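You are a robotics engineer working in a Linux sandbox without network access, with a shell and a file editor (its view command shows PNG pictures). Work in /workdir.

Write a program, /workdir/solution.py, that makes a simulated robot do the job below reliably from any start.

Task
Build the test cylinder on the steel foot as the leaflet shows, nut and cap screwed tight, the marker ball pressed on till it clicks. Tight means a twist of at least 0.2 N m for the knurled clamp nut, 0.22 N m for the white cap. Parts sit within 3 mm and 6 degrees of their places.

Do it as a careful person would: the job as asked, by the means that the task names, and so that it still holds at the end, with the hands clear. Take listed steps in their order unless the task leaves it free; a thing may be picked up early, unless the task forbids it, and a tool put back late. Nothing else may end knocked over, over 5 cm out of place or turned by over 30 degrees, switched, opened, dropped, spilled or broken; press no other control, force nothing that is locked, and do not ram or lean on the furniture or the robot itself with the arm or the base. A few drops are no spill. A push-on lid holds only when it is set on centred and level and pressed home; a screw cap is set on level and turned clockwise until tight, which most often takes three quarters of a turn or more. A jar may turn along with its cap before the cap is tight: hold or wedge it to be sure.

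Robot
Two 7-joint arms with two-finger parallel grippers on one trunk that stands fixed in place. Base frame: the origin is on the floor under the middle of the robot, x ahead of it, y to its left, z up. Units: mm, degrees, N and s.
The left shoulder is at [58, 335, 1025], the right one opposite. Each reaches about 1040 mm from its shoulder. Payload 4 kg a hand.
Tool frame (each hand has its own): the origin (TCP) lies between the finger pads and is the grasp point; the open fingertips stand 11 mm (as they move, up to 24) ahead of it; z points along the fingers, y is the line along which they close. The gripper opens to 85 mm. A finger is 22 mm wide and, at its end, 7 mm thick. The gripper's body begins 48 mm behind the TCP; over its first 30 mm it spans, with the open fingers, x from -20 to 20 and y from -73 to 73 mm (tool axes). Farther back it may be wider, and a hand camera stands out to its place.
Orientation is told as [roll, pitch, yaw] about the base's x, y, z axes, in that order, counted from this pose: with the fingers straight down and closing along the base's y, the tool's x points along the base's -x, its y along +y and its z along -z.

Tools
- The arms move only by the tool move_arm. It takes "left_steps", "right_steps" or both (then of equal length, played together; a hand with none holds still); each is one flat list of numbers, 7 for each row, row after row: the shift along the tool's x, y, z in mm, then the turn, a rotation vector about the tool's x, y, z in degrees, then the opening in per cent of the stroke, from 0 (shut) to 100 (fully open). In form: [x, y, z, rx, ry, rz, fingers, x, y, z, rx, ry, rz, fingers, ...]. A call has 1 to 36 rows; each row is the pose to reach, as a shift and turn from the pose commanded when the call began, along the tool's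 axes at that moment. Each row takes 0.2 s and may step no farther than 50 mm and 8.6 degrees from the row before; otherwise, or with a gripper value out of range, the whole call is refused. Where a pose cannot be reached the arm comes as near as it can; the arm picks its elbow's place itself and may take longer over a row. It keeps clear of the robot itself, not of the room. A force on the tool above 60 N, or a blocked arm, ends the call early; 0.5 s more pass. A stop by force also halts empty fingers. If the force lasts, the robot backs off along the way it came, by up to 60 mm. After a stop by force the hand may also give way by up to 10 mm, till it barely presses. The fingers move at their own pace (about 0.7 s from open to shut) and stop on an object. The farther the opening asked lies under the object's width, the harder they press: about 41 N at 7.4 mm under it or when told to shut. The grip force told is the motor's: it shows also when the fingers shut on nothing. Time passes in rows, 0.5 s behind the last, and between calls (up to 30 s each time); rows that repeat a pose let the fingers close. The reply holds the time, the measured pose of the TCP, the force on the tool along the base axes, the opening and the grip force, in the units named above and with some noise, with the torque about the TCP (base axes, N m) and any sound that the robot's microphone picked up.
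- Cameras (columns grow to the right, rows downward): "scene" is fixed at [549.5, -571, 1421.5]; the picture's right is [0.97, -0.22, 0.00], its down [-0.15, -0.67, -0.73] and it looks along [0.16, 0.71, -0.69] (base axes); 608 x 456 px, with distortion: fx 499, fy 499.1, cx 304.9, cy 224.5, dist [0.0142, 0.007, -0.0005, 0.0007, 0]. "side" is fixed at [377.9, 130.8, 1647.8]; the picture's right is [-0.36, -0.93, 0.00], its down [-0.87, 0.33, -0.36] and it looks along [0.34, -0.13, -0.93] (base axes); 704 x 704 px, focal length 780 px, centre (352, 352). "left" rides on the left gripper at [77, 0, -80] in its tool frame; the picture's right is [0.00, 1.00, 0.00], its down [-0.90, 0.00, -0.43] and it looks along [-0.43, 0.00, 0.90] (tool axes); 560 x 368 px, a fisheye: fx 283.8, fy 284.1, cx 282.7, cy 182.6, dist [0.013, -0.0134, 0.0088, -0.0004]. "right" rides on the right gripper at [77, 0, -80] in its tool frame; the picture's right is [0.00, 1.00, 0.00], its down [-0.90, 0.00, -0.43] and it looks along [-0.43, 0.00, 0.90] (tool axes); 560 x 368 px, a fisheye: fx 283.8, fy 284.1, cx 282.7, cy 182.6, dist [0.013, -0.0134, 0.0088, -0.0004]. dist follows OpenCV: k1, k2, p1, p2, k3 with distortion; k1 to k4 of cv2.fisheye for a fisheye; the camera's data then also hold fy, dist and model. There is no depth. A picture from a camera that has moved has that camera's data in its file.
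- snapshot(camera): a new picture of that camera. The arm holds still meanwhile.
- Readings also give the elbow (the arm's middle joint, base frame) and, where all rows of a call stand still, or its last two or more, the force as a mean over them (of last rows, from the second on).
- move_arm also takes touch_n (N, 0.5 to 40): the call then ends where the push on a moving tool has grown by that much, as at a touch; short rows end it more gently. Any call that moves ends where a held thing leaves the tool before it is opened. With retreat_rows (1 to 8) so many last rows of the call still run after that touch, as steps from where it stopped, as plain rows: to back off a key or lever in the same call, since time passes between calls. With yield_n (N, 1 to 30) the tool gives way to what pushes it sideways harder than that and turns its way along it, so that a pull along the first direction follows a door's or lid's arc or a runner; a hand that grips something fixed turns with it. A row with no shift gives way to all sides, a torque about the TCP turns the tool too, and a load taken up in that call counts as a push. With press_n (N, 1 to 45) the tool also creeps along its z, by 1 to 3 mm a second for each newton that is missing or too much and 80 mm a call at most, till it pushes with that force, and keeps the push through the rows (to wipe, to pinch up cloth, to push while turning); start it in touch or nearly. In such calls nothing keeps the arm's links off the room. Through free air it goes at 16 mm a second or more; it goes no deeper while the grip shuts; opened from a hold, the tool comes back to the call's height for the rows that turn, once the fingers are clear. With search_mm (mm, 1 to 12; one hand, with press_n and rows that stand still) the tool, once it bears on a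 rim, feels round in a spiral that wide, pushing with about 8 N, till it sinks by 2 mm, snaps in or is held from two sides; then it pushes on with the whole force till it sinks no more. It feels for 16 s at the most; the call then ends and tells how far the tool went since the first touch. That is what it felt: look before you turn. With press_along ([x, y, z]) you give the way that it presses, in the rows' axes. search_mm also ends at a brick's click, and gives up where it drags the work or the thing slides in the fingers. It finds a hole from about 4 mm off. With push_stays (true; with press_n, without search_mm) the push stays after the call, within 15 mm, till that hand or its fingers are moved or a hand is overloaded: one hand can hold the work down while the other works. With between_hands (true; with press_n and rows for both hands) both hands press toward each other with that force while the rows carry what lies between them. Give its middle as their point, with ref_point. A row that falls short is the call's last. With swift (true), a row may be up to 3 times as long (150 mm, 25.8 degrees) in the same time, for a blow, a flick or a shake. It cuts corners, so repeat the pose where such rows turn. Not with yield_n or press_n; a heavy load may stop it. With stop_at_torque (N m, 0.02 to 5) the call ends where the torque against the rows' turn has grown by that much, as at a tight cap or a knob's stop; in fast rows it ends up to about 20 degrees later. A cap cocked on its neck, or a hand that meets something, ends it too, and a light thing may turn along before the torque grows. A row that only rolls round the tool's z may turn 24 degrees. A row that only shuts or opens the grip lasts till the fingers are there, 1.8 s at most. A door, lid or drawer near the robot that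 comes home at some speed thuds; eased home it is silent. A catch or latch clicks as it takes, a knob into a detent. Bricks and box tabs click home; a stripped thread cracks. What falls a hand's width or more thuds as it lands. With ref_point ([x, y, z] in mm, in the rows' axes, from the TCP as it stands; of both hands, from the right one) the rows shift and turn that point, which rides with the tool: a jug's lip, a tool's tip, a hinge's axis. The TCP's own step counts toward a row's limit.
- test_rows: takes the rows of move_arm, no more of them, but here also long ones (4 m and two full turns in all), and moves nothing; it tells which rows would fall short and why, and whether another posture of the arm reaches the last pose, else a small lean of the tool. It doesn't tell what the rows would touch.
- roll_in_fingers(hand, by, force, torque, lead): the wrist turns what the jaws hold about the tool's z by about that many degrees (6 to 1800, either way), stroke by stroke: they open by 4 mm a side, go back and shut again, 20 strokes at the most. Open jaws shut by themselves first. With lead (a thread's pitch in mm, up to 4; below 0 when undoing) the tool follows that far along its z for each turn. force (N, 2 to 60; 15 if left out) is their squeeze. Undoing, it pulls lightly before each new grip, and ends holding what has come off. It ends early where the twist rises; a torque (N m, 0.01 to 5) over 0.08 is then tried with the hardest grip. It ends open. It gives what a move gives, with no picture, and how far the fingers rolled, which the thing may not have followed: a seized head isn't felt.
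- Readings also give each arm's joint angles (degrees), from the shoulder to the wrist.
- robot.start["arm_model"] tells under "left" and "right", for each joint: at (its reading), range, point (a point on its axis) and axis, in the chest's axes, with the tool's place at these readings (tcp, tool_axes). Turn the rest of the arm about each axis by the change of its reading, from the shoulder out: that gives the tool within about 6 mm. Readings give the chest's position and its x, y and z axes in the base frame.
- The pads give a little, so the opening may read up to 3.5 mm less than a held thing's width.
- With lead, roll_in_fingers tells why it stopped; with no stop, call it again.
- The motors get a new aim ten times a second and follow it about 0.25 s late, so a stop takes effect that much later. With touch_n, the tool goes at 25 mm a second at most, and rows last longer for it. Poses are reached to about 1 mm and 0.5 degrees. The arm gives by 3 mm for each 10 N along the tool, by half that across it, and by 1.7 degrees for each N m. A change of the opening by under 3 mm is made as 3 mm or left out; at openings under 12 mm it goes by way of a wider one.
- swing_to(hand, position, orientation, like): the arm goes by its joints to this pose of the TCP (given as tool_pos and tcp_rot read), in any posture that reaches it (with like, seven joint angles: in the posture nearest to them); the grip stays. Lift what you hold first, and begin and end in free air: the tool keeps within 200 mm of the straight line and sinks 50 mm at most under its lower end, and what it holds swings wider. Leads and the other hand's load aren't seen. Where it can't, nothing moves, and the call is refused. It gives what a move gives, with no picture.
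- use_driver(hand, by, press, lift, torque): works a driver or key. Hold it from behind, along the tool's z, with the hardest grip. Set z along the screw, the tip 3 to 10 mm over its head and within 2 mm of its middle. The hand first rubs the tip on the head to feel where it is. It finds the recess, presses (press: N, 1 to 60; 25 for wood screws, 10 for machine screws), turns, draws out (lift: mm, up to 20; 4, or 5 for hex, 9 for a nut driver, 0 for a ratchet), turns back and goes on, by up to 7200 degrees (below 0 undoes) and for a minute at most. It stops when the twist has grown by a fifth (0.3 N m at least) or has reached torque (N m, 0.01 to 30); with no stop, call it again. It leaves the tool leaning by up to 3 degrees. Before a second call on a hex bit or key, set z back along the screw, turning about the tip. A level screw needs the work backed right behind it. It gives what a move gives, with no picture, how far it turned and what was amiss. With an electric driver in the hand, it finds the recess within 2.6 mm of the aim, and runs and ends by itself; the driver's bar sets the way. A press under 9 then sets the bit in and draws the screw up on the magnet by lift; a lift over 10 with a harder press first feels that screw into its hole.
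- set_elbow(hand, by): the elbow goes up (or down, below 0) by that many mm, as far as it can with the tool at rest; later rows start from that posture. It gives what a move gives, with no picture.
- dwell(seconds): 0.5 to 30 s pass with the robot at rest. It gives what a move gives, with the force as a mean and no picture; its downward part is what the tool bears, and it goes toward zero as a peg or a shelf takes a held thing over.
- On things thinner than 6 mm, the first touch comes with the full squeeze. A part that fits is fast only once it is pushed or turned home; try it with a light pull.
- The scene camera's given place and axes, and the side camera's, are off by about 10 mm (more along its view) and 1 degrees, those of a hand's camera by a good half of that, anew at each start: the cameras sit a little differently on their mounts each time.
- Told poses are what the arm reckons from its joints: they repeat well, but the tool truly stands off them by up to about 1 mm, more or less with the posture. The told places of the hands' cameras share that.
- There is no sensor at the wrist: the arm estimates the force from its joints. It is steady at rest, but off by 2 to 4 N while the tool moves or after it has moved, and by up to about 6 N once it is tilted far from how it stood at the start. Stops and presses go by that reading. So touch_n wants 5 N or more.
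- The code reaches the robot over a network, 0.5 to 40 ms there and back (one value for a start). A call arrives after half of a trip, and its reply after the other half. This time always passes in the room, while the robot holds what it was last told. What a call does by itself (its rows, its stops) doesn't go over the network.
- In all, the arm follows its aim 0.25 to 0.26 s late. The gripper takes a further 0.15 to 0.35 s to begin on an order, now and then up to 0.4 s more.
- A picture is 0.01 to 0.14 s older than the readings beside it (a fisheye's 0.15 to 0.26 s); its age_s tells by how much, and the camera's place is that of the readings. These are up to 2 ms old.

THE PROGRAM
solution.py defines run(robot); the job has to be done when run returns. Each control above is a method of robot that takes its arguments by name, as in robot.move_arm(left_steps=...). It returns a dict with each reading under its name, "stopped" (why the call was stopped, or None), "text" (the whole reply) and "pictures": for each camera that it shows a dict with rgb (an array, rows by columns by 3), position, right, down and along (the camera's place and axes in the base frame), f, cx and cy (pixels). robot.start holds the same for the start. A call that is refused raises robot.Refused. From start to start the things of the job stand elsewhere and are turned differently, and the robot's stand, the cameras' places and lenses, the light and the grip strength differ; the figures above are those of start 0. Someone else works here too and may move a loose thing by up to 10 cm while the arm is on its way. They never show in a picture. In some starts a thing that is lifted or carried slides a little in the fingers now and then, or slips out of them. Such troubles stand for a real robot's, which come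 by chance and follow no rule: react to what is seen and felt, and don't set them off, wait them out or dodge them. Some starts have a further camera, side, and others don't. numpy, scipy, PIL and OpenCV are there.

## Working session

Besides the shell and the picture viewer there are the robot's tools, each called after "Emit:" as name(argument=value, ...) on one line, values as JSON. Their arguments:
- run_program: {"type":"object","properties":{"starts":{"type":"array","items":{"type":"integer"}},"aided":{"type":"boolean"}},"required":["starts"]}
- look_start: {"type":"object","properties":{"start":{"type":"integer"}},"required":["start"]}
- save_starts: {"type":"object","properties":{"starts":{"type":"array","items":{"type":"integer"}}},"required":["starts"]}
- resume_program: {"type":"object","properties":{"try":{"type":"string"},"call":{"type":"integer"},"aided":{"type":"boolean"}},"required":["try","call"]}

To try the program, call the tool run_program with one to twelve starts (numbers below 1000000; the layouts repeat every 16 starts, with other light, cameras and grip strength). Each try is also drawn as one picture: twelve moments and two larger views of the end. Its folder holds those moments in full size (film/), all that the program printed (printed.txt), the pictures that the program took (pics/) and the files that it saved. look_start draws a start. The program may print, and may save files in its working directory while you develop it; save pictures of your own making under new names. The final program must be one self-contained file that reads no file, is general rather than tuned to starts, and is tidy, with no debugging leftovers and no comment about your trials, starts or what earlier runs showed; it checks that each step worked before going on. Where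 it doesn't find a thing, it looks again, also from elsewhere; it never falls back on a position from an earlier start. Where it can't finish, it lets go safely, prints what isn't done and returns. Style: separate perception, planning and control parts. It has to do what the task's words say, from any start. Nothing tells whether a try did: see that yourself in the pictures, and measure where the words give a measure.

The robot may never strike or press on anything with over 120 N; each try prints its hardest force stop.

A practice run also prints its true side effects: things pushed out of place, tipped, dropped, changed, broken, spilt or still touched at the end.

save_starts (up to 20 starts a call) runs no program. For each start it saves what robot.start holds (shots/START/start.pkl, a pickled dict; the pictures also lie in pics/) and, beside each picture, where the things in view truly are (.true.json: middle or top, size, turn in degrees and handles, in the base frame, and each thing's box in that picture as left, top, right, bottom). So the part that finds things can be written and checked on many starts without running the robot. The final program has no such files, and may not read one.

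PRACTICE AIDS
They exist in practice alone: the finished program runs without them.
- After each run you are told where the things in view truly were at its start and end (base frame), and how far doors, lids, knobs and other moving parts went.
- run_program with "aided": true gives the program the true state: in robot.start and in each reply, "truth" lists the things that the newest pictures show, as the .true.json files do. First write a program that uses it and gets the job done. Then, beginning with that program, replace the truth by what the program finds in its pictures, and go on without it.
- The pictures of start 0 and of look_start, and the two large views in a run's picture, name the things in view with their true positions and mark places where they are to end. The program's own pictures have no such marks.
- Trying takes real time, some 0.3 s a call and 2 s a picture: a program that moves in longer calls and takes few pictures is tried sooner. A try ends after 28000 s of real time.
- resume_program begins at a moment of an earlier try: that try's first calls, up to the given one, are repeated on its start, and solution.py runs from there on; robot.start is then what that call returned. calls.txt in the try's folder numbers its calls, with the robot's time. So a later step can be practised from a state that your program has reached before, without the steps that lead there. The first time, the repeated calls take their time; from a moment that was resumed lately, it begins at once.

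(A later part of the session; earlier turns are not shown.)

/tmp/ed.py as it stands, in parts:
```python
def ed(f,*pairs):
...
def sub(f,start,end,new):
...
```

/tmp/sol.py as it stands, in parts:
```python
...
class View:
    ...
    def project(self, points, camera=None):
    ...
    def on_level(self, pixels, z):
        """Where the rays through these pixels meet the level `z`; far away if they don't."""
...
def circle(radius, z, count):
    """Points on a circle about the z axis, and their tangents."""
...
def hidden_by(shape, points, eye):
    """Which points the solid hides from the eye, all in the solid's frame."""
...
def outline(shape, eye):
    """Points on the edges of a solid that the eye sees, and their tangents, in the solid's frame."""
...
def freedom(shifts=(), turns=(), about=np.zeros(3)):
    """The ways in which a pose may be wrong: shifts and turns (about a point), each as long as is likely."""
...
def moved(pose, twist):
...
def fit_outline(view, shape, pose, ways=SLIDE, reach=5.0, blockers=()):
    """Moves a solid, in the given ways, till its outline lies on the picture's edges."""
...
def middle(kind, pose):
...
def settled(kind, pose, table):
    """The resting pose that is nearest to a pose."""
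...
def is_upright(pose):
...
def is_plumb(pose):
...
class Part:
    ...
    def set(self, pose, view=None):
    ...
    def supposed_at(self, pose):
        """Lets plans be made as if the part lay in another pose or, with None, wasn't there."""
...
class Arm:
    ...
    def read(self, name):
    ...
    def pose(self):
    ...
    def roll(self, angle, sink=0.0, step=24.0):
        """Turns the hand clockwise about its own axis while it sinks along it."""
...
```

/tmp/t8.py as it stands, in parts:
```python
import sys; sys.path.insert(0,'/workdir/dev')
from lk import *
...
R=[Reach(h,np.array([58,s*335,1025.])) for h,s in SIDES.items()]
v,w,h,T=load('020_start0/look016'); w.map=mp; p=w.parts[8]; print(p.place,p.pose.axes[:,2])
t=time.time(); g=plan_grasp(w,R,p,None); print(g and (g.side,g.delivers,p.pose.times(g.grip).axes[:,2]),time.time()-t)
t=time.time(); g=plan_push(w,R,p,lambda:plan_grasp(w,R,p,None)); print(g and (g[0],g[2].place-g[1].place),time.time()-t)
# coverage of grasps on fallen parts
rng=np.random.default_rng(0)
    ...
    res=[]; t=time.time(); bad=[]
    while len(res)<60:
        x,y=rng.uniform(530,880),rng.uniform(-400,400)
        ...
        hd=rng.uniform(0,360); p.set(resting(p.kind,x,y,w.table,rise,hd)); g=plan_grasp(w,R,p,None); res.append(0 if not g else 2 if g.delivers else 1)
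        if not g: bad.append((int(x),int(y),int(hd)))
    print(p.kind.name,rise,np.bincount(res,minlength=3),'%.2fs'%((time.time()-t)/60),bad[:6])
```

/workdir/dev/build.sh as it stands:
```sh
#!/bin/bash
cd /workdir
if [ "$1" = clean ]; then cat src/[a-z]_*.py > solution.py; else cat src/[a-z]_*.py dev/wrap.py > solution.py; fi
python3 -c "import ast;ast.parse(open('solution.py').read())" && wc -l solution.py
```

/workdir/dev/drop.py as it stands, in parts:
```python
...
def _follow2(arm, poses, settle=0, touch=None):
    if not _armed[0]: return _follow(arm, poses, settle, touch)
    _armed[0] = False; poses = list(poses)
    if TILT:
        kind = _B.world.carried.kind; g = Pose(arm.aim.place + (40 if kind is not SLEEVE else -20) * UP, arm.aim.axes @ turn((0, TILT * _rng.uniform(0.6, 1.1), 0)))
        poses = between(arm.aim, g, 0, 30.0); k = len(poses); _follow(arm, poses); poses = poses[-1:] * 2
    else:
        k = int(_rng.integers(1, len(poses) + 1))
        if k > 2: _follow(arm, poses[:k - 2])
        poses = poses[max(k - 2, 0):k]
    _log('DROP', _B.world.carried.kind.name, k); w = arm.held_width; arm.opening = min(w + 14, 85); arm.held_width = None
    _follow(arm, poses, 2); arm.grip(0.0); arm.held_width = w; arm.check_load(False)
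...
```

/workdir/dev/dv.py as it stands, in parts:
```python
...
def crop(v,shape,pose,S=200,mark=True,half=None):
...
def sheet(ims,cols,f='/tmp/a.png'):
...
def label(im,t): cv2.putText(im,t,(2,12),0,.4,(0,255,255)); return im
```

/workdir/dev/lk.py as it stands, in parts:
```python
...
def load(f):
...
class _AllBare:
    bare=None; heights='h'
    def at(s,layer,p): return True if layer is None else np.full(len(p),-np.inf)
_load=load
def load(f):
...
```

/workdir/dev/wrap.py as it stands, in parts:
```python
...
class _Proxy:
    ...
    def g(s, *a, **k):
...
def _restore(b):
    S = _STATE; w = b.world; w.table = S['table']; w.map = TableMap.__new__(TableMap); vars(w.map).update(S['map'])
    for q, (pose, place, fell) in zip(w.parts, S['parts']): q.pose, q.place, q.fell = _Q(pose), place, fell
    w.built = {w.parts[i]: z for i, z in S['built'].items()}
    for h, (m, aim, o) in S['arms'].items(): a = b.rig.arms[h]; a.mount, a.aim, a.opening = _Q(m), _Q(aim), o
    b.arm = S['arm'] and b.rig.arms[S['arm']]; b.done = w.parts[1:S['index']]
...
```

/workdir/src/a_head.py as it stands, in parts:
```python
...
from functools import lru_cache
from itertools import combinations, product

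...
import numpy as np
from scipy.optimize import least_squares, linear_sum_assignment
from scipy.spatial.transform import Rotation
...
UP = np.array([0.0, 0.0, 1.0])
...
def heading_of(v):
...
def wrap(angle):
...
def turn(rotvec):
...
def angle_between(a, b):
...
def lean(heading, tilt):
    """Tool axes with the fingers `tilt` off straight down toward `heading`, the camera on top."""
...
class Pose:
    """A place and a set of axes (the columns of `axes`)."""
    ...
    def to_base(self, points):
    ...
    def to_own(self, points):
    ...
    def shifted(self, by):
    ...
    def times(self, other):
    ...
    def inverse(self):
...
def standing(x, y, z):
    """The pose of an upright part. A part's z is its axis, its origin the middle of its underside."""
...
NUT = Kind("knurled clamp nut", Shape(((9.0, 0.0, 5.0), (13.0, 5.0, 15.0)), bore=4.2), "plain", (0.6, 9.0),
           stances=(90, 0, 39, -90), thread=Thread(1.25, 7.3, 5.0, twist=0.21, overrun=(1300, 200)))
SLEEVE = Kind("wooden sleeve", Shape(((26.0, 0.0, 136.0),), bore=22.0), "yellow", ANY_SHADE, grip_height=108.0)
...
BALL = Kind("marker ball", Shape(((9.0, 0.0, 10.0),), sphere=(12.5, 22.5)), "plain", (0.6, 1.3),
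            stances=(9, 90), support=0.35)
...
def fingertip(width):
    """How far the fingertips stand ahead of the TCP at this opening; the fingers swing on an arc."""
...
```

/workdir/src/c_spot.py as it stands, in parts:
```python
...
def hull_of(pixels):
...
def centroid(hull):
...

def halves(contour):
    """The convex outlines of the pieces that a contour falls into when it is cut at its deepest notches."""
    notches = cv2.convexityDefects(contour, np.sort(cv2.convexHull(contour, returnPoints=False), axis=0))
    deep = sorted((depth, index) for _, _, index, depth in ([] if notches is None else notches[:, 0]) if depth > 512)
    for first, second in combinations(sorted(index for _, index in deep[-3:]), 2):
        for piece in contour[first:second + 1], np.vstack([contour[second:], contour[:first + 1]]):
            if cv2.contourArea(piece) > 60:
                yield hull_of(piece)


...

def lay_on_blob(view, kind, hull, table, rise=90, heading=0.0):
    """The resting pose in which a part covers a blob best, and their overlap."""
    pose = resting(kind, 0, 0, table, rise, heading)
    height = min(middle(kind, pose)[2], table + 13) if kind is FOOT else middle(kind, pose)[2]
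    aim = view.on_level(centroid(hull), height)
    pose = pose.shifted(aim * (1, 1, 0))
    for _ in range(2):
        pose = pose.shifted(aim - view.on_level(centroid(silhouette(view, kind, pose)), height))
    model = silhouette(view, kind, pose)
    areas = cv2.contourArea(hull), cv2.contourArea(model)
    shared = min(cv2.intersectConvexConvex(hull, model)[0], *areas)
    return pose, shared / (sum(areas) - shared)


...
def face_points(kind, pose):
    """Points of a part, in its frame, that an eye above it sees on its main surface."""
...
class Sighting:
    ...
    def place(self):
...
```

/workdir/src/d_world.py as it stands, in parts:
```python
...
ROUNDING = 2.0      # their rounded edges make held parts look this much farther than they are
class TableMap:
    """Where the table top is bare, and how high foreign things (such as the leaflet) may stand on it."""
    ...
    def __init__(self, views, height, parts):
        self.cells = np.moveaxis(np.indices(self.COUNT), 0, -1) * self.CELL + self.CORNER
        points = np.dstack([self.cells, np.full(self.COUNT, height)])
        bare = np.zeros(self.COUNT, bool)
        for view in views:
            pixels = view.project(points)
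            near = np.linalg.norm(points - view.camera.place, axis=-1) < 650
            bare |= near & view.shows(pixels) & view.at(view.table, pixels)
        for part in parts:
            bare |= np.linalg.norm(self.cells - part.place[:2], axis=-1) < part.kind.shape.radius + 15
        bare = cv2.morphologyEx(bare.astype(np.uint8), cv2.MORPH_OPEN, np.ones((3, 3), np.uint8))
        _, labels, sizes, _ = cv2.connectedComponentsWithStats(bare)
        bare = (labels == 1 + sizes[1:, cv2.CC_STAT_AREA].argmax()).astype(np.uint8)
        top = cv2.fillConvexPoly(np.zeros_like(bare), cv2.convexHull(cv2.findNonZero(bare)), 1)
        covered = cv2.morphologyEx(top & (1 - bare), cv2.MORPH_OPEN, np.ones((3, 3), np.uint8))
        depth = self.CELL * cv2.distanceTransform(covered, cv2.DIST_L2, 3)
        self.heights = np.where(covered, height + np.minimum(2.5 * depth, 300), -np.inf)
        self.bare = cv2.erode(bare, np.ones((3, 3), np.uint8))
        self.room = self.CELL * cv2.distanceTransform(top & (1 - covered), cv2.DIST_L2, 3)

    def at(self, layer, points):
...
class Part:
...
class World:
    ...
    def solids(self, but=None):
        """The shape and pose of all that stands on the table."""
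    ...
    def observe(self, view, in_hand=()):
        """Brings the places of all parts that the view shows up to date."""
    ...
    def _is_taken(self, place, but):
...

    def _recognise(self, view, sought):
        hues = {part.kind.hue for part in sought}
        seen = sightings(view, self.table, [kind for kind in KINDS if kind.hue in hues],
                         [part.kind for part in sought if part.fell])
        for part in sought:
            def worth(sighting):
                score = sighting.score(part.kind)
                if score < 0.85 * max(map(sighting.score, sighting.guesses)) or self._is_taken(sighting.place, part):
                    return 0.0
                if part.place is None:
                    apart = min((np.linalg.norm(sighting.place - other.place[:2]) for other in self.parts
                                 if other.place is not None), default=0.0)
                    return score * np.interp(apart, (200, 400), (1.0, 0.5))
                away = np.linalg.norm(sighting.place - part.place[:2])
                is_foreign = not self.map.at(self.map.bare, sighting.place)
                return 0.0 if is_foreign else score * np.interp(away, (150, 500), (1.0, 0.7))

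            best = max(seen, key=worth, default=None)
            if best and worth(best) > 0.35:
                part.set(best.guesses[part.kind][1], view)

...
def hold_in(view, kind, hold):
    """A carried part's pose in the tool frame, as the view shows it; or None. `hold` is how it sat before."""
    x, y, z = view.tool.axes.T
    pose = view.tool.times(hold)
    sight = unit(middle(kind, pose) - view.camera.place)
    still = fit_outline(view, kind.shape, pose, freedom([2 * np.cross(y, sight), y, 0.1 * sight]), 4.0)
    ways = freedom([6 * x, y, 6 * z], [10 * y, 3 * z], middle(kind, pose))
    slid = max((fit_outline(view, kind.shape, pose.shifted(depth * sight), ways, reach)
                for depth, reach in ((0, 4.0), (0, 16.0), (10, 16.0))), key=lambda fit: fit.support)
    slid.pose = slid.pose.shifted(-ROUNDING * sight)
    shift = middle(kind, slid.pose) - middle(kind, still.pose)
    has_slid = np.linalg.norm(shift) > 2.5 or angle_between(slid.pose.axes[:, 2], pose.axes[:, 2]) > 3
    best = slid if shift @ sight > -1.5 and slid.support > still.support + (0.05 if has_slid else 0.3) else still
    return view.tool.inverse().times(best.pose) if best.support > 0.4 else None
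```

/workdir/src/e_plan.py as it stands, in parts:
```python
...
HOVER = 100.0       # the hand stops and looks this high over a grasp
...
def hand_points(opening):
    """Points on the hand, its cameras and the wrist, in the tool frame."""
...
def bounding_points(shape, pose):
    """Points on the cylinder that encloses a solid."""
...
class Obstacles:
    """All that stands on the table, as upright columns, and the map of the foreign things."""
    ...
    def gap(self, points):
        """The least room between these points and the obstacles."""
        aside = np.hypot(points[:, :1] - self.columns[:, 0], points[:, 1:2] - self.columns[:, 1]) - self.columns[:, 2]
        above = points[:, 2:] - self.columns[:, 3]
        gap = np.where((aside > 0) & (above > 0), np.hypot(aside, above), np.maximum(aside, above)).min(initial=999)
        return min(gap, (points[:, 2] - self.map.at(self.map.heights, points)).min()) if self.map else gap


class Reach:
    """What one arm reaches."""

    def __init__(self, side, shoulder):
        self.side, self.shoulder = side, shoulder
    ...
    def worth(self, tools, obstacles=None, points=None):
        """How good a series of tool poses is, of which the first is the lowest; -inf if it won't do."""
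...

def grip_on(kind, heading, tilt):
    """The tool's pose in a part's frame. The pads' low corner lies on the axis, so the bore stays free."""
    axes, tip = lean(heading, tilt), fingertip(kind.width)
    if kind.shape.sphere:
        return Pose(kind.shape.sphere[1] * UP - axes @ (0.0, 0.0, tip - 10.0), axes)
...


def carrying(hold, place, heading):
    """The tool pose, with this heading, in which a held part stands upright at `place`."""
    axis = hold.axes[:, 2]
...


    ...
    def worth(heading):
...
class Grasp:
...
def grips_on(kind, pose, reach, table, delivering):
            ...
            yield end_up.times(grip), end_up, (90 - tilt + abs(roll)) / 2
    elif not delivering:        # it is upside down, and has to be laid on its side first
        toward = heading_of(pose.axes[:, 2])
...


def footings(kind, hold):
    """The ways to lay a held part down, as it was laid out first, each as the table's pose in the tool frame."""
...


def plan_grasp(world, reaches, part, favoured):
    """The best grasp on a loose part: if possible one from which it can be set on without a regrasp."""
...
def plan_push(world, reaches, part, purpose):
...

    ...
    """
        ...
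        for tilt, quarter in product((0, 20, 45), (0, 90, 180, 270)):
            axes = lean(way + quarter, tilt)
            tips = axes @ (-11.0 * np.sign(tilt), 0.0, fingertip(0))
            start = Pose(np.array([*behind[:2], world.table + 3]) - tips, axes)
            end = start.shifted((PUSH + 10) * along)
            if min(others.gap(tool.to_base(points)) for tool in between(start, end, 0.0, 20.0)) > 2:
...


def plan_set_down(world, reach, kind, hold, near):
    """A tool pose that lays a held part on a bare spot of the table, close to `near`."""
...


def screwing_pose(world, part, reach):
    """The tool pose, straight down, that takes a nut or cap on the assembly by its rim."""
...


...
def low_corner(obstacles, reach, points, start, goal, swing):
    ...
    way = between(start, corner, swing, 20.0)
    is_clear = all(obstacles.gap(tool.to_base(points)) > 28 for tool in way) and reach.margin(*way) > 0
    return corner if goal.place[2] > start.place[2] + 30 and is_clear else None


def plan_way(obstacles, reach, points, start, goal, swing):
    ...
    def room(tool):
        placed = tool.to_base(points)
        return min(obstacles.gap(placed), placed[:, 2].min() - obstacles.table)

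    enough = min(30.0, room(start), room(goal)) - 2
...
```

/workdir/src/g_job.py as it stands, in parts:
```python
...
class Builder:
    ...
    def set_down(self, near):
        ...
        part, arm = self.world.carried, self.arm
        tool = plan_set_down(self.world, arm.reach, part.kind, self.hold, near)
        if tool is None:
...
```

```bash
cd /workdir; cat > /tmp/e.py <<'E'
import sys; sys.path.insert(0,'/workdir/dev')
from ed import *
ed('a_head.py','import combinations, product','import combinations, islice, product')
sub('e_plan.py','def grip_on(','def carrying','''def cornered(place, heading, tilt, opening):
    """The tool pose in which the low corner of the pads lies at `place`."""
    axes = lean(heading, tilt)
    return Pose(place - axes @ (-11.0 * np.sign(tilt), 0.0, fingertip(opening)), axes)


def grip_on(kind, heading, tilt):
    """The tool's pose in a part's frame. The pads' low corner lies on the axis, so the bore stays free."""
    if kind.shape.sphere:
        axes = lean(heading, tilt)
        return Pose(kind.shape.sphere[1] * UP - axes @ (0.0, 0.0, fingertip(kind.width) - 10.0), axes)
    return cornered(kind.grip_height * UP, heading, tilt, kind.width)


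''')
sub('e_plan.py','    elif not delivering:        # it is upside','def footings','''    if not delivering and not is_upright(pose):     # it is taken as it lies, to be laid down in a better way
        under, toward = np.array([*middle(kind, pose)[:2], table + 2]), heading_of(pose.axes[:, 2])
        headings = reach.headings(under, 180) if is_plumb(pose) else (toward, toward + 180)
        for heading, tilt in product(headings, (45, 25, -25, -45)):
            tool = cornered(under, heading, tilt, kind.width)
            if any(footings(kind, tool.inverse().times(pose))):
                yield tool, pose, 0.0


''')
ed('e_plan.py','''            axes = lean(way + quarter, tilt)
            tips = axes @ (-11.0 * np.sign(tilt), 0.0, fingertip(0))
            start = Pose(np.array([*behind[:2], world.table + 3]) - tips, axes)
''','''            start = cornered(np.array([*behind[:2], world.table + 3]), way + quarter, tilt, 0)
''')
sub('e_plan.py','def plan_set_down(','def screwing_pose','''def set_down_poses(world, reach, kind, hold, near):
    """Tool poses that lay a held part on a bare spot of the table, the closest to `near` first."""
    obstacles = Obstacles(world)
    points = np.vstack([hand_points(kind.width + 18), bounding_points(kind.shape, hold)])
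    spots = world.map.cells[::2, ::2][world.map.room[::2, ::2] > 70]
    spots = np.column_stack([spots, np.full(len(spots), world.table)])
    spots = spots[np.argsort(np.linalg.norm(spots[:, :2] - near[:2], axis=1))]
    for footing, spot in product(footings(kind, hold), spots):
        if obstacles.gap(spot[None]) > kind.shape.radius + 35 and obstacles.gap(spot[None] + 100 * UP) > 110:
            tools = [carrying(footing, spot, heading) for heading in reach.headings(spot, 180)[::3]]
            rated = [(reach.worth([tool, tool.shifted(HOVER * UP)], obstacles, points), tool) for tool in tools]
            yield from (tool for worth, tool in sorted(rated, key=lambda pair: -pair[0]) if np.isfinite(worth))


def plan_set_down(world, reaches, reach, hold, near):
    """A tool pose that lays the carried part down, if possible so that the next grasp can set it on; or None."""
    part = world.carried
    tools = list(islice(set_down_poses(world, reach, part.kind, hold, near), 50))

    def is_handy(tool):
        with part.supposed_at(settled(part.kind, tool.times(hold), world.table)):
            grasp = plan_grasp(world, reaches, part, None)
        return grasp and grasp.delivers

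    return next(filter(is_handy, tools), tools[0] if tools else None)


''')
ed('g_job.py','plan_set_down(self.world, arm.reach, part.kind, self.hold, near)','plan_set_down(self.world, self.reaches, arm.reach, self.hold, near)')
E
python3 /tmp/e.py; python3 - <<'E'
s=open('/tmp/t8.py').read()
s=s[:s.index("v,w,h,T=load('020_start0/look016'); w.map=mp; p=w.parts[8]")]+s[s.index("# coverage"):]
s=s.replace("        if not g: bad","""        k=0
        while g and not g.delivers and k<3:
            k+=1; w.carried=p; p.pose=None; tool=plan_set_down(w,R,[r for r in R if r.side==g.side][0],g.hold,w.foot.place); w.carried=None
            if not tool: res[-1]=7; break
            p.set(settled(p.kind,tool.times(g.hold),w.table)); g2=plan_grasp(w,R,p,None); res[-1]=2+k if g2 and g2.delivers else 6; g=g2 or Grasp(0,0,0,0,True)
        if not g: bad""").replace("minlength=3","minlength=8").replace("len(res)<60","len(res)<40").replace("/60","/40")
open('/tmp/t8.py','w').write(s)
E
python3 /tmp/t8.py
```

```text
wooden sleeve 0 [ 0  0 40  0  0  0  0  0] 0.33s []
white cap 0 [ 1  0 30  9  0  0  0  0] 0.14s [(878, -147, 65)]
white cap -71 [ 6  0  0 34  0  0  0  0] 0.13s [(790, 281, 50), (870, 2, 271), (775, -164, 276), (806, 45, 80), (845, -126, 86), (755, 180, 29)]
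knurled clamp nut 39 [ 0  0 35  5  0  0  0  0] 0.14s []
knurled clamp nut 0 [ 4  0 23 13  0  0  0  0] 0.12s [(821, 121, 89), (857, -48, 278), (681, 209, 221), (782, -282, 101)]
knurled clamp nut -90 [ 0  0  0 40  0  0  0  0] 0.65s []
marker ball 9 [ 7  0 27  6  0  0  0  0] 0.08s [(849, 219, 70), (633, 76, 128), (855, -208, 97), (830, 96, 69), (817, 316, 81), (813, 325, 270)]
brass weight 0 [ 1  0 39  0  0  0  0  0] 0.12s [(712, 193, 191)]
black spacer 0 [ 2  0 37  1  0  0  0  0] 0.03s [(736, 129, 163), (859, -310, 276)]
```

```bash
cd /workdir; python3 - <<'E'
s=open('dev/drop.py').read()
s=s.replace("k = len(poses); _follow(arm, poses); poses = poses[-1:] * 2","k = len(poses)\n        with suppress(FellShort): _follow(arm, poses)\n        poses = [arm.aim] * 2")
open('dev/drop.py','w').write(s)
E
python3 dev/res.py 018_start3 7 "SEED=2; TILT=75; WHICH=[7,8,9,10]" dev/drop.py
```

```text
resume 018_start3 call 134
```

Emit:
resume_program(try="018_start3", call=134, aided=true)

```text
start 3: the program ran to its end; ended at 620 s after 252 calls; force stops 0; side effects: none; picture: runs/021_start3/film.png
truly, at the start (base frame, mm): steel foot middle [591.0, -80.0, 817.0], turned -153.0 degrees; brass weight middle [635.0, 335.0, 747.0], turned -131.0 degrees; white spacer middle [716.0, 180.0, 750.0], turned 46.0 degrees; red damper middle [714.0, -100.0, 747.0], turned 38.0 degrees; blue logger middle [725.0, 348.0, 750.0], turned -170.0 degrees; black spacer middle [764.0, 99.0, 747.0], turned 103.0 degrees; brass weight middle [772.0, -302.0, 747.0], turned -172.0 degrees; wooden sleeve middle [652.0, -229.0, 808.0], turned 174.0 degrees; knurled clamp nut middle [784.0, 166.0, 747.0], turned -180.0 degrees; white cap middle [716.0, 249.0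, 755.0], turned 69.0 degrees; marker ball middle [661.0, 36.0, 752.0], turned 104.0 degrees
truly, at the end (base frame, mm): steel foot middle [591.0, -80.0, 817.0], turned -153.0 degrees; brass weight middle [591.0, -80.0, 773.0], turned -170.0 degrees; white spacer middle [591.0, -80.0, 791.0], turned 4.0 degrees; red damper middle [591.0, -80.0, 808.0], turned 36.0 degrees; blue logger middle [591.0, -80.0, 825.0], turned 151.0 degrees; black spacer middle [591.0, -80.0, 842.0], turned 84.0 degrees; brass weight middle [591.0, -80.0, 857.0], turned -157.0 degrees; wooden sleeve middle [652.0, -229.0, 808.0], turned 174.0 degrees; knurled clamp nut middle [873.0, 232.0, 747.0], turned -173.0 degrees; white cap middle [716.0, 249.0, 755.0], turned 69.0 degrees; marker ball middle [716.0, 122.0, 752.0], turned 172.0 degrees; processor module middle [595.0, -605.0, 749.0], turned -90.0 degrees; sensor board middle [580.0, -690.0, 747.0], turned -96.0 degrees
knurled clamp nut: the part slipped from the right hand
knurled clamp nut: no hand can get at the knurled clamp nut
knurled clamp nut: no hand can get at the knurled clamp nut
knurled clamp nut: no hand can get at the knurled clamp nut
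knurled clamp nut: the knurled clamp nut is nowhere to be seen
knurled clamp nut: no hand can get at the knurled clamp nut
knurled clamp nut: the knurled clamp nut is nowhere to be seen
knurled clamp nut: the knurled clamp nut is nowhere to be seen
Stopped: the knurled clamp nut can't be fitted
Not done: knurled clamp nut, wooden sleeve, white cap, marker ball
```

```bash
cd /workdir; python3 dev/sp2.py 021_start3 knurled 0 130 | cut -c1-1800; cat > /tmp/t9.py <<'E'
import sys; sys.path.insert(0,'/workdir/dev')
from lk import *
ims=[]
for f in sorted(glob.glob('/workdir/runs/021_start3/look*.pkl'))[2:40]:
    v,w,h,T=load(f[14:-4]); t=[t for t in T or [] if t['name']==NUT.name]
    if t and len(ims)<12: ims.append(label(crop(v,NUT.shape,standing(*t[0]['centre'][:2],740),160,False,28),f[-7:-4]))
sheet(ims,6)
E
python3 /tmp/t9.py
```

```text
>mount 
#0>pick knurled clamp nut 2:[783.3 165.5 747.2] err[-0.7 -0.5 0.2] 4:[783.4 165.1 747.2] err[-0.6 -0.9 0.2] >line_up 
#8DROP knurled clamp nut 10 #10 the part slipped from the right hand >mount 
#10>pick knurled clamp nut 12:- 14:- 16:- 18:- 20:- 22:- 24:- 26:- 29:- 31:- 33:- 35:- 38:- 40:[582.8 -46.3 751.4] err[-290.2 -278.3 4.4] >make_room >push #40 no hand can get at the knurled clamp nut >mount 
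#40>pick knurled clamp nut 42:- 44:- 46:- 48:- 50:- 52:- 54:- 56:- 58:- 60:- 62:[593.9 -49.2 751.4] err[-279.1 -281.2 4.4] >make_room >push #62 no hand can get at the knurled clamp nut >mount 
#62>pick knurled clamp nut 64:- 66:- 68:- 70:- 72:- 74:- 76:- 78:- 80:- 82:- 84:[583.6 -46.6 751.4] err[-289.4 -278.6 4.4] >make_room >push #84 no hand can get at the knurled clamp nut >mount 
#84>pick knurled clamp nut 86:- 88:- 90:- 92:- 94:- 96:- 98:- 100:- 102:- 104:- 106:- 108:- 110:- 113:- #113 the knurled clamp nut is nowhere to be seen >mount 
#113>pick knurled clamp nut 115:- 117:- 119:- 121:- 123:- 125:- 127:[555.6 -151.9 752.7] err[-317.4 -383.9 5.7] 129:[648.5 -1.6 752.7] err[-224.5 -233.6 5.7] >make_room 
#129>pick marker ball
```

View /tmp/a.png

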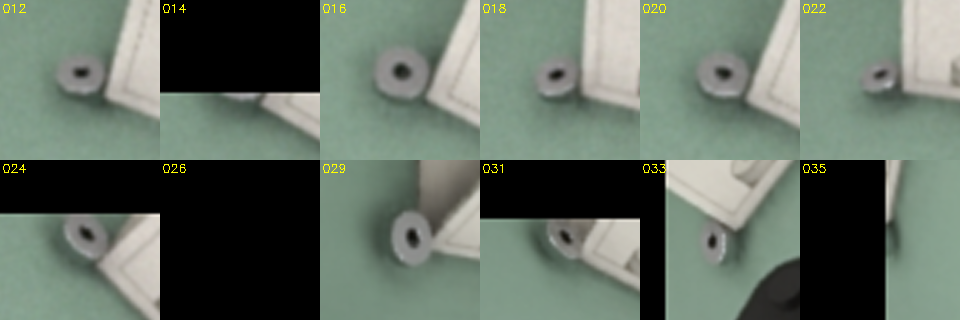

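```bash
cd /workdir; cat > /tmp/e.py <<'E'
import sys; sys.path.insert(0,'/workdir/dev')
from ed import *
ed('a_head.py','import combinations, islice, product','import islice, product','from scipy.optimize','from scipy.ndimage import maximum_filter1d\nfrom scipy.optimize')
sub('c_spot.py','def halves(','def lay_on_blob','''def lobes(contour):
    """The stretches of a contour that bulge out between two notches, as where a part touches something else."""
    z = contour @ (1, 1j)
    bend = np.angle((np.roll(z, -5) - z) * np.conj(z - np.roll(z, 5)), deg=True) + np.linspace(0, 0.01, len(z))
    notches = np.flatnonzero((bend > 35) & (bend == maximum_filter1d(bend, 9, mode="wrap")))
    for skip in range(1, min(len(notches), 4)):
        for first, last in zip(notches, np.roll(notches, -skip)):
            length = (last - first) % len(z)
            if abs(z[last] - z[first]) < 0.55 * length:
                yield np.roll(contour, -first, axis=0)[:length + 1]


def blobs(view, table, cut=False):
    """The patches of one colour class that could be a part, as (class, convex outline); with `cut` also lobes."""
    for hue, mask in view.hues.items():
        mask = cv2.morphologyEx(mask.astype(np.uint8), cv2.MORPH_OPEN, np.ones((3, 3), np.uint8))
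        if hue == "blue":       # bridges the logger's label
            mask = cv2.morphologyEx(mask, cv2.MORPH_CLOSE, np.ones((7, 7), np.uint8))
        contours = [contour[:, 0] for contour in cv2.findContours(mask, cv2.RETR_LIST, cv2.CHAIN_APPROX_NONE)[0]]
        for pixels in contours + [lobe for contour in contours if cut for lobe in lobes(contour)]:
            if cv2.contourArea(pixels, True) > -60 or pixels.min() < 1 or np.any(pixels.max(0) > view.size - 2):
                continue
            hull = hull_of(pixels)
            distance = np.linalg.norm(view.on_level(centroid(hull), table) - view.camera.place)
            if distance < 600 and cv2.contourArea(hull) < (170 * view.focal[0] / distance) ** 2:
                yield hue, hull


''')
ed('d_world.py','''        self.bare = cv2.erode(bare, np.ones((3, 3), np.uint8))
''','''        self.bare = bare
''','''    def _recognise(self, view, sought):
''','''    def _is_covered(self, view, part, pose):
        """Whether the things that are known would hide much of a part in this pose."""
        points = pose.to_base(face_points(part.kind, pose))
        return any(hidden_by(shape, its_pose.to_own(points), its_pose.to_own(view.camera.place)).mean() > 0.3
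                   for shape, its_pose in self.solids(but=part))

    def _recognise(self, view, sought):
''','''                if score < 0.85 * max(map(sighting.score, sighting.guesses)) or self._is_taken(sighting.place, part):
                    return 0.0
''','''                if (score < 0.85 * max(map(sighting.score, sighting.guesses)) or self._is_taken(sighting.place, part)
                        or self._is_covered(view, part, sighting.guesses[part.kind][1])):
                    return 0.0
''')
E
python3 /tmp/e.py; cat > dev/fp.py <<'E'
import sys; sys.path.insert(0,'/workdir/dev')
from lk import *
import time
def mapof(run):
    S=pickle.load(open(sorted(glob.glob(f'/workdir/runs/{run}/state*.pkl'))[0],'rb')); mp=TableMap.__new__(TableMap); vars(mp).update(S['map'])
    mp.bare=cv2.dilate(mp.bare,np.ones((3,3),np.uint8)); return mp
def trial(f,i,mp,place):
    v,w,h,T=load(f); w.map=mp; p=w.parts[i]; p.fell=True; p.pose=None; p.place=np.array(place); t=time.time(); w.observe(v); return v,w,p,T,time.time()-t
if __name__=='__main__':
  for run,i,ns in (('017_start10',2,range(62,78)),('021_start3',7,range(12,130))):
    mp=mapof(run); out=[]; tt=0
    for n in ns:
        if glob.glob(f'/workdir/runs/{run}/look{n:03d}.pkl'):
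            v,w,p,T,t=trial(f'{run}/look{n:03d}',i,mp,[760,100,750.]); tt=max(tt,t)
            out.append(f'{n}:'+('-' if p.pose is None else '%d,%d/%d'%(*p.place[:2],90-angle_between(p.pose.axes[:,2],UP))))
    print(run,'%.1fs'%tt,' '.join(out))
E
python3 dev/fp.py
```

```text
017_start10 1.2s 62:608,-149/0 64:607,-149/0 66:608,-148/0 68:608,-148/0 70:- 72:609,-147/0 74:- 76:608,-148/0
021_start3 3.8s 12:874,231/90 14:- 16:874,232/90 18:872,232/90 20:874,231/90 22:- 24:- 26:- 29:874,228/90 31:- 33:872,233/90 35:- 38:684,-686/90 40:683,-685/90 42:- 44:- 46:- 48:- 50:- 52:- 54:876,235/38 56:- 58:871,234/90 60:874,229/90 62:684,-686/90 64:- 66:- 68:- 70:- 72:- 74:- 76:872,232/90 78:681,-691/38 80:- 82:871,232/90 84:685,-685/90 86:- 88:- 90:- 92:- 94:- 96:- 98:875,233/38 100:- 102:685,-686/90 104:872,234/90 106:- 108:685,-686/90 110:- 113:874,229/90 115:873,230/39 117:- 119:873,230/90 121:865,222/39 123:873,232/90 125:- 127:873,233/90 129:-
```

```bash
cd /workdir; cat > /tmp/e.py <<'E'
import sys; sys.path.insert(0,'/workdir/dev')
from ed import *
ed('d_world.py','''        self.bare = bare
''','''        self.bare = bare + cv2.erode(bare, np.ones((3, 3), np.uint8))      # 1 next to a foreign thing, 2 farther off
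''','''                is_foreign = not self.map.at(self.map.bare, sighting.place)
                return 0.0 if is_foreign else score * np.interp(away, (150, 500), (1.0, 0.7))
''','''                trust = ((0.0, 0.0), (1.0, 0.0), (1.0, 0.7))[self.map.at(self.map.bare, sighting.place)]
                return score * np.interp(away, (150, 500), trust)
''')
E
python3 /tmp/e.py; sed -i 's/mp.bare=cv2.dilate(mp.bare,np.ones((3,3),np.uint8));/mp.bare=mp.bare+cv2.dilate(mp.bare,np.ones((3,3),np.uint8))*(mp.bare.max()<2);/' dev/fp.py; sed -i 's/return True if layer is None/return 2 if layer is None/' dev/lk.py
python3 - <<'E'
s=open('/workdir/dev/wrap.py').read()
s=s.replace("vars(w.map).update(S['map'])\n","vars(w.map).update(S['map'])\n    if w.map.bare.max() < 2: w.map.bare = w.map.bare + cv2.dilate(w.map.bare, np.ones((3, 3), np.uint8))\n")
open('/workdir/dev/wrap.py','w').write(s)
E
cat > /tmp/t10.py <<'E'
import sys; sys.path.insert(0,'/workdir/dev')
from fp import *
rng=np.random.default_rng(int(sys.argv[1])); N=0; ims=[]; tm=0
for d in sorted(glob.glob('/workdir/runs/01[589]_start*'))[int(sys.argv[1])::2]:
    run=d.split('/')[-1]; mp=mapof(run)
    fs=[f for f in sorted(glob.glob(d+'/look*.pkl')) if int(f[-7:-4])>30]
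    for f in rng.choice(fs,14,replace=False):
        L=pickle.load(open(f,'rb'))
        if L['carried']: continue
        for i in [i for i in L['built'] if i in (1,2,5,7,9,10)][-3:]:
            v,w,p,T,t=trial(f[14:-4],i,mp,L['tool'][0]); 
            v,w,h,T=load(f[14:-4]); w.map=mp
            q=Part(w.parts[i].kind,0); q.fell=True; q.place=v.tool.place; t=time.time(); w._recognise(v,[q]); tm=max(tm,time.time()-t); N+=1
            if q.pose is not None: print(f[14:],q.kind.name,q.place,q.pose.axes[2,2]); ims.append(label(crop(v,q.kind.shape,q.pose,160,True,40),q.kind.name))
print(N,tm)
if ims: sheet(ims[:12],6,f'/tmp/a{sys.argv[1]}.png')
E
python3 /tmp/t10.py 0 & python3 /tmp/t10.py 1; wait; python3 dev/fp.py | cut -c1-400
```

```text
143 3.99833083152771
128 3.6666269302368164
017_start10 1.7s 62:608,-149/0 64:607,-149/0 66:608,-148/0 68:608,-148/0 70:- 72:609,-147/0 74:- 76:608,-148/0
021_start3 4.0s 12:874,231/90 14:- 16:874,232/90 18:872,232/90 20:874,231/90 22:- 24:- 26:- 29:874,228/90 31:- 33:872,233/90 35:- 38:- 40:- 42:- 44:- 46:- 48:- 50:- 52:- 54:876,235/38 56:- 58:871,234/90 60:874,229/90 62:- 64:- 66:- 68:- 70:- 72:- 74:- 76:872,232/90 78:- 80:- 82:871,232/90 84:- 86:- 88:- 90:- 92:- 94:- 96:- 98:875,233/38 100:- 102:- 104:872,234/90 106:- 108:- 110:- 113:874,229/90 1
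```

```bash
cd /workdir; python3 dev/res.py 018_start3 7 "SEED=2; TILT=75; WHICH=[7,8,9,10]" dev/drop.py
```

```text
resume 018_start3 call 134
```

Emit:
resume_program(try="018_start3", call=134, aided=true)

```text
start 3: the program ran to its end; ended at 791 s after 325 calls; force stops 0; side effects: tc sleeve on the floor; picture: runs/022_start3/film.png
truly, at the start (base frame, mm): steel foot middle [591.0, -80.0, 817.0], turned -153.0 degrees; brass weight middle [635.0, 335.0, 747.0], turned -131.0 degrees; white spacer middle [716.0, 180.0, 750.0], turned 46.0 degrees; red damper middle [714.0, -100.0, 747.0], turned 38.0 degrees; blue logger middle [725.0, 348.0, 750.0], turned -170.0 degrees; black spacer middle [764.0, 99.0, 747.0], turned 103.0 degrees; brass weight middle [772.0, -302.0, 747.0], turned -172.0 degrees; wooden sleeve middle [652.0, -229.0, 808.0], turned 174.0 degrees; knurled clamp nut middle [784.0, 166.0, 747.0], turned -180.0 degrees; white cap middle [716.0, 249.0, 755.0], turned 69.0 degrees; marker ball middle [661.0, 36.0, 752.0], turned 104.0 degrees
truly, at the end (base frame, mm): steel foot middle [591.0, -80.0, 817.0], turned -153.0 degrees; brass weight middle [591.0, -80.0, 773.0], turned -171.0 degrees; white spacer middle [591.0, -79.0, 791.0], turned 2.0 degrees; red damper middle [591.0, -79.0, 808.0], turned 34.0 degrees; blue logger middle [591.0, -79.0, 825.0], turned 148.0 degrees; black spacer middle [591.0, -79.0, 842.0], turned 80.0 degrees; brass weight middle [591.0, -79.0, 857.0], turned -161.0 degrees; wooden sleeve middle [405.0, -733.0, 26.0], turned -63.0 degrees; knurled clamp nut middle [591.0, -80.0, 872.0], turned 156.0 degrees; white cap middle [716.0, 249.0, 755.0], turned 69.0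 degrees; marker ball middle [661.0, 36.0, 752.0], turned 104.0 degrees; processor module middle [595.0, -605.0, 749.0], turned -90.0 degrees; sensor board middle [580.0, -690.0, 747.0], turned -96.0 degrees
knurled clamp nut: the part slipped from the right hand
wooden sleeve: the part slipped from the left hand
wooden sleeve: it met nothing where it should have come to rest
wooden sleeve: the wooden sleeve is nowhere to be seen
wooden sleeve: the wooden sleeve is nowhere to be seen
wooden sleeve: the wooden sleeve is nowhere to be seen
wooden sleeve: the wooden sleeve is nowhere to be seen
wooden sleeve: the wooden sleeve is nowhere to be seen
wooden sleeve: the wooden sleeve is nowhere to be seen
Stopped: the wooden sleeve can't be fitted
Not done: wooden sleeve, white cap, marker ball
```

```bash
cd /workdir; python3 dev/sp2.py 022_start3 knurled 0 60 | cut -c1-900;  python3 dev/sp2.py 022_start3 wooden 85 150 | cut -c1-1200; n=$(grep -n "met nothing" runs/022_start3/log.txt | head -1 | cut -d: -f1); c=$(head -$n runs/022_start3/log.txt | grep -o '^  #[0-9]*' | tail -1 | tr -d ' #'); python3 dev/lg.py 022_start3 $((c-15)) $((c+6)) prFw | grep -v outline_of | cut -c1-220
```

```text
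>mount 
#0>pick knurled clamp nut 2:[782.2 164.9 747.2] err[-1.8 -1.1 0.2] 4:[783.1 165. 747.2] err[-0.9 -1. 0.2] >line_up 
#8DROP knurled clamp nut 10 #10 the part slipped from the right hand >mount 
#10>pick knurled clamp nut 12:[834.3 198.4 747.2] err[0.3 0.4 0.2] 15:[834.5 197.3 747.2] err[0.5 -0.7 0.2] 17:[834.1 196.3 747.2] err[0.1 -1.7 0.2] 19:[833.9 196.8 747.2] err[-0.1 -1.2 0.2] >set_down 
#29>pick knurled clamp nut 32:[717.4 -58. 747.2] err[-0.6 0. 0.2] 37:[716.6 -58.1 747.2] err[-1.4 -0.1 0.2] 39:[717.3 -58.5 747.2] err[-0.7 -0.5 0.2] >line_up 44:- 53:- >tighten 56:-
#98 he twist at the wrist rose to the torque asked for 111:- >mount 
#111>pick wooden sleeve 113:[650.4 -230.4 807.7] err[-1.6 -1.4 -0.3] 115:[650.2 -230.1 807.7] err[-1.8 -1.1 -0.3] >line_up 
#119DROP wooden sleeve 11 #121 the part slipped from the left hand >mount 
#121>pick wooden sleeve 123:[637. -213.8 765.7] err[-1. -1.8 -0.3] 126:[637.7 -211.9 765.7] err[-0.3 0.1 -0.3] 128:- 130:- >line_up 136:- #141 it met nothing where it should have come to rest >set_down #143  row 14 (right hand): the held thing left the tool #144 the part slipped from the right hand >mount 
#144>pick wooden sleeve 146:- 148:- 150:-
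#126sobserve 0.1s steel:[590.9 -77.2 816.2] err[-0.1 2.8 -0.8] wooden:[637.7 -211.9 765.7] err[-0.3 0.1 -0.3] MOVED marker:[663.8 36.4 751.4] err[2.8 0.4 -0.6] MOVED
>grasp_on wooden sleeve
#127 t=483.4 | r p[677.7,-256.5,878.2] r[-16.1,-27.0,141.8] F[-2.1,2.2,-1.2] w70.5
#128sobserve 0.1s steel:[590.2 -77.9 816.2] err[-0.8 2.1 -0.8]
#129 t=484.9 | r p[676.5,-256.5,814.6] r[-15.9,-27.2,141.9] F[-0.2,1.3,-1.0] w70.5
#130sobserve 0.1s steel:[589.6 -77.1 816.2] err[-1.4 2.9 -0.8]
#131 t=487.1 {8.0} | r p[675.8,-255.9,777.9] r[-15.9,-27.2,141.9] F[-1.5,0.2,-1.0] w70.8
#132 t=489.0 | r p[675.8,-255.2,778.2] r[-15.8,-27.2,141.9] F[-1.0,0.1,-1.7] w51.9
#133 t=489.9 | r p[676.1,-255.9,838.0] r[-15.7,-27.2,141.9] F[-2.0,1.1,-2.4] w51.9
>line_up wooden sleeve
>carry
#134 t=494.3 | r p[614.2,-244.0,841.8] r[-0.1,44.6,-131.4] F[-0.8,1.6,2.8] w51.6
#135 t=496.3 | r p[614.6,-245.5,1044.8] r[0.1,44.9,-131.4] F[-1.2,0.8,-1.4] w51.6
#136shold_in NONE
observe 0.0s steel:[590.5 -79.1 816.2] err[-0.5 0.9 -0.8]
#137 t=499.0 | r p[582.2,-88.9,1039.7] r[0.4,62.0,-131.1] F[-2.2,1.3,-0.7] w51.6
#138 t=500.3 | r p[582.1,-89.0,1027.1] r[0.3,62.0,-131.2] F[-1.2,2.1,0.0] w51.6
#139shold_in NONE
sight_past [0. 0. 0.] [590.5 -79.1 816.2] err[-0.5 0.9 -0.8]
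>lower wooden sleeve
#140 t=501.1 | r p[582.2,-89.1,1027.2] r[0.4,62.0,-131.1] F[-1.3,2.1,0.0] w51.6
#141 t=508.1 {7.0} | r p[581.3,-89.2,868.9] r[-0.6,61.8,-131.9] F[-0.9,1.0,-1.1] w51.6
<lower TROUBLE it met nothing where it should have come to rest
<mount TROUBLE it met nothing where it should have come to rest
>let_go
#142 t=510.5 | r p[581.3,-89.6,1031.0] r[-0.5,61.8,-131.9] F[-1.0,2.3,-1.9] w51.6
>set_down
#143 t=514.6 | r p[626.0,-217.0,912.0] r[-0.3,61.9,168.6] F[-0.6,0.5,0.1] w13.9 STOP<stopped in row 14 (right hand): the held thing left the tool> ['heard: thud, thud']
#144 t=516.4 | r p[626.1,-217.4,912.9] r[-0.4,61.8,168.5] F[-0.6,0.7,-0.2] w0.0
<set_down TROUBLE the part slipped from the right hand
>note_fall
>mount wooden sleeve
>pick wooden sleeve
>approach wooden sleeve
#145 t=519.1 | r p[580.5,-232.3,975.9] r[-0.2,20.0,-168.8] F[-1.0,0.9,-1.0] w84.7
#146sobserve 0.2s steel:[591.1 -80.5 816.2] err[0.1 -0.5 -0.8] marker:[659.5 33.5 751.4] err[-1.5 -2.5 -0.6] MOVED
#147 t=520.8 | r p[470.2,-234.5,975.3] r[0.1,20.3,-166.1] F[-1.1,1.7,-2.7] w84.7
```

```bash
cd /workdir; cat > /tmp/t11.py <<'E'
import sys; sys.path.insert(0,'/workdir/dev')
from lk import *
ims=[]
for n in (130,136,139):
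    v,w,h,T=load(f'022_start3/look{n}'); im=v.rgb.clip(0,255).astype(np.uint8)[...,::-1].copy()
    pose=v.tool.times(h) if w.carried else w.parts[8].pose
    for q in v.project(pose.to_base(outline(SLEEVE.shape,pose.to_own(v.camera.place))[0])): cv2.circle(im,tuple(np.round(q).astype(int)),1,(255,0,255),-1)
    print(n,v.tool.place,middle(SLEEVE,pose),[(t['centre'],t.get('size')) for t in T if t['name']==SLEEVE.name]); ims.append(im[:,60:500])
sheet(ims,3)
E
python3 /tmp/t11.py
```

```text
130 [ 676.5 -256.5  814.6] [ 637.13 -212.05  765.67] [([638.0, -212.0, 766.0], [52.0, 52.0, 136.0])]
136 [ 614.6 -245.5 1044.8] [ 611.41 -249.22  984.72] [([595.0, -267.0, 1005.0], [52.0, 52.0, 136.0])]
139 [ 582.1  -89.  1027.1] [590.81 -79.36 968.24] [([571.0, -101.0, 980.0], [52.0, 52.0, 136.0])]
```

View /tmp/a.png

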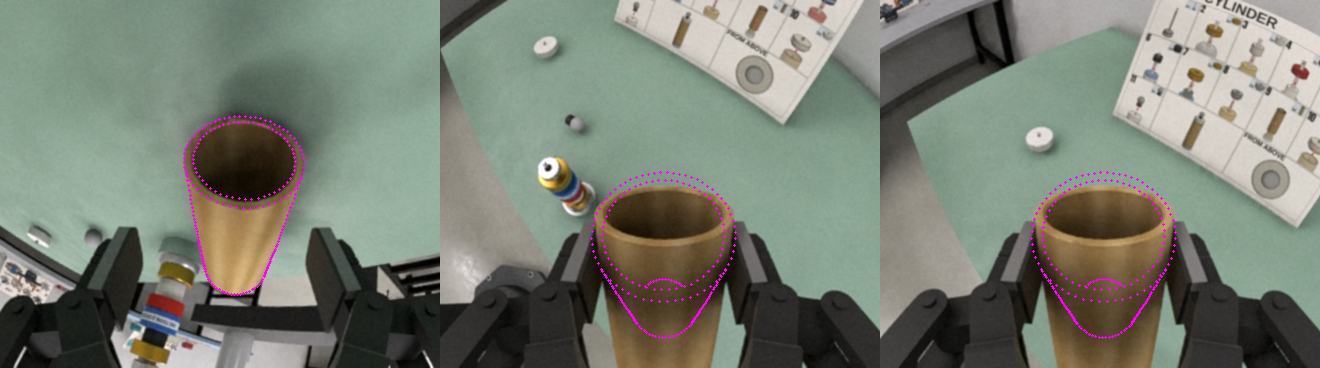

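```bash
cd /workdir; cat > /tmp/e.py <<'E'
import sys; sys.path.insert(0,'/workdir/dev')
from ed import *
ed('e_plan.py','''if self.map else gap

''','''if self.map else gap

    def room(self, points):
        """The least room between these points and the obstacles or the table."""
        return min(self.gap(points), points[:, 2].min() - self.table)

''','all(obstacles.gap(tool.to_base(points)) > 28','all(obstacles.room(tool.to_base(points)) > 28',
'''        placed = tool.to_base(points)
        return min(obstacles.gap(placed), placed[:, 2].min() - obstacles.table)
''','''        return obstacles.room(tool.to_base(points))
''')
ed('d_world.py','''    slid.pose = slid.pose.shifted(-ROUNDING * sight)
''','''    if slid.support < 0.5:      # it may have swung about the line between the pads
        swung = [moved(pose, freedom([], [angle * y], view.tool.to_base(fingertip(kind.width) * UP))[0] * (0, 0, 0, 1, 1, 1))
                 for angle in ()]
    slid.pose = slid.pose.shifted(-ROUNDING * sight)
''')
sub('d_world.py','    if slid.support < 0.5:','    slid.pose = slid.pose.shifted','''    if slid.support < 0.45:     # it may have swung about the line between the pads
        pivot = Pose(np.array([0.0, 0.0, fingertip(kind.width) - 8]), np.eye(3))
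        swings = [pivot.times(Pose(np.zeros(3), turn((0, angle, 0)))).times(pivot.inverse())
                  for angle in range(-60, 61, 10)]
        fits = [fit_outline(view, kind.shape, view.tool.times(swing).times(hold), ways, 12.0) for swing in swings]
        slid = max([slid] + [fit for fit in fits if fit.support > 0.6], key=lambda fit: fit.support)
''')
ed('d_world.py','''    best = slid if shift @ sight > -1.5 and slid.support > still.support + (0.05 if has_slid else 0.3) else still
''','''    margin = 0.05 if has_slid and shift @ sight > -1.5 else 0.3
    best = slid if slid.support > still.support + margin else still
''')
E
python3 /tmp/e.py; sed -n '/^def hold_in/,$p' src/d_world.py; cat > /tmp/t12.py <<'E'
import sys; sys.path.insert(0,'/workdir/dev')
from lk import *
for f in ['/workdir/runs/022_start3/look136.pkl','/workdir/runs/022_start3/look139.pkl']+sorted(glob.glob('/workdir/runs/01[589]_start*/look*.pkl')):
    L=pickle.load(open(f,'rb'))
    if not L['carried']: continue
    v,w,h,T=load(f[14:-4]); k=w.carried.kind; r=hold_in(v,k,h)
    if r is None: print(f[14:],k.name,'NONE'); continue
    c=v.tool.times(r).to_base((k.shape.height/2 if k is not BALL else 17.5)*UP); t=[np.array(t['centre']) for t in T if t['name']==k.name]
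    a=angle_between(r.axes[:,2],h.axes[:,2]); d=np.linalg.norm(middle(k,r)-middle(k,h))
    if a>2 or d>1.8: print(f[14:],k.name,'d %.1f a %.1f'%(d,a),'err',min((c-x for x in t),key=np.linalg.norm))
E
python3 /tmp/t12.py
```

```text
def hold_in(view, kind, hold):
    """A carried part's pose in the tool frame, as the view shows it; or None. `hold` is how it sat before."""
    x, y, z = view.tool.axes.T
    pose = view.tool.times(hold)
    sight = unit(middle(kind, pose) - view.camera.place)
    still = fit_outline(view, kind.shape, pose, freedom([2 * np.cross(y, sight), y, 0.1 * sight]), 4.0)
    ways = freedom([6 * x, y, 6 * z], [10 * y, 3 * z], middle(kind, pose))
    slid = max((fit_outline(view, kind.shape, pose.shifted(depth * sight), ways, reach)
                for depth, reach in ((0, 4.0), (0, 16.0), (10, 16.0))), key=lambda fit: fit.support)
    if slid.support < 0.45:     # it may have swung about the line between the pads
        pivot = Pose(np.array([0.0, 0.0, fingertip(kind.width) - 8]), np.eye(3))
        swings = [pivot.times(Pose(np.zeros(3), turn((0, angle, 0)))).times(pivot.inverse())
                  for angle in range(-60, 61, 10)]
        fits = [fit_outline(view, kind.shape, view.tool.times(swing).times(hold), ways, 12.0) for swing in swings]
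        slid = max([slid] + [fit for fit in fits if fit.support > 0.6], key=lambda fit: fit.support)
    slid.pose = slid.pose.shifted(-ROUNDING * sight)
    shift = middle(kind, slid.pose) - middle(kind, still.pose)
    has_slid = np.linalg.norm(shift) > 2.5 or angle_between(slid.pose.axes[:, 2], pose.axes[:, 2]) > 3
    margin = 0.05 if has_slid and shift @ sight > -1.5 else 0.3
    best = slid if slid.support > still.support + margin else still
    return view.tool.inverse().times(best.pose) if best.support > 0.4 else None


022_start3/look136.pkl wooden sleeve d 34.2 a 37.9 err [-0.8  -1.97  1.75]
022_start3/look139.pkl wooden sleeve NONE
018_start0/look146.pkl knurled clamp nut d 3.7 a 0.9 err [ 0.31 -2.75 -3.92]
018_start4/look249.pkl white cap d 7.1 a 3.1 err [-0.71  0.15 -1.42]
018_start4/look313.pkl marker ball d 5.1 a 2.6 err [-0.05 -1.09  2.9 ]
```

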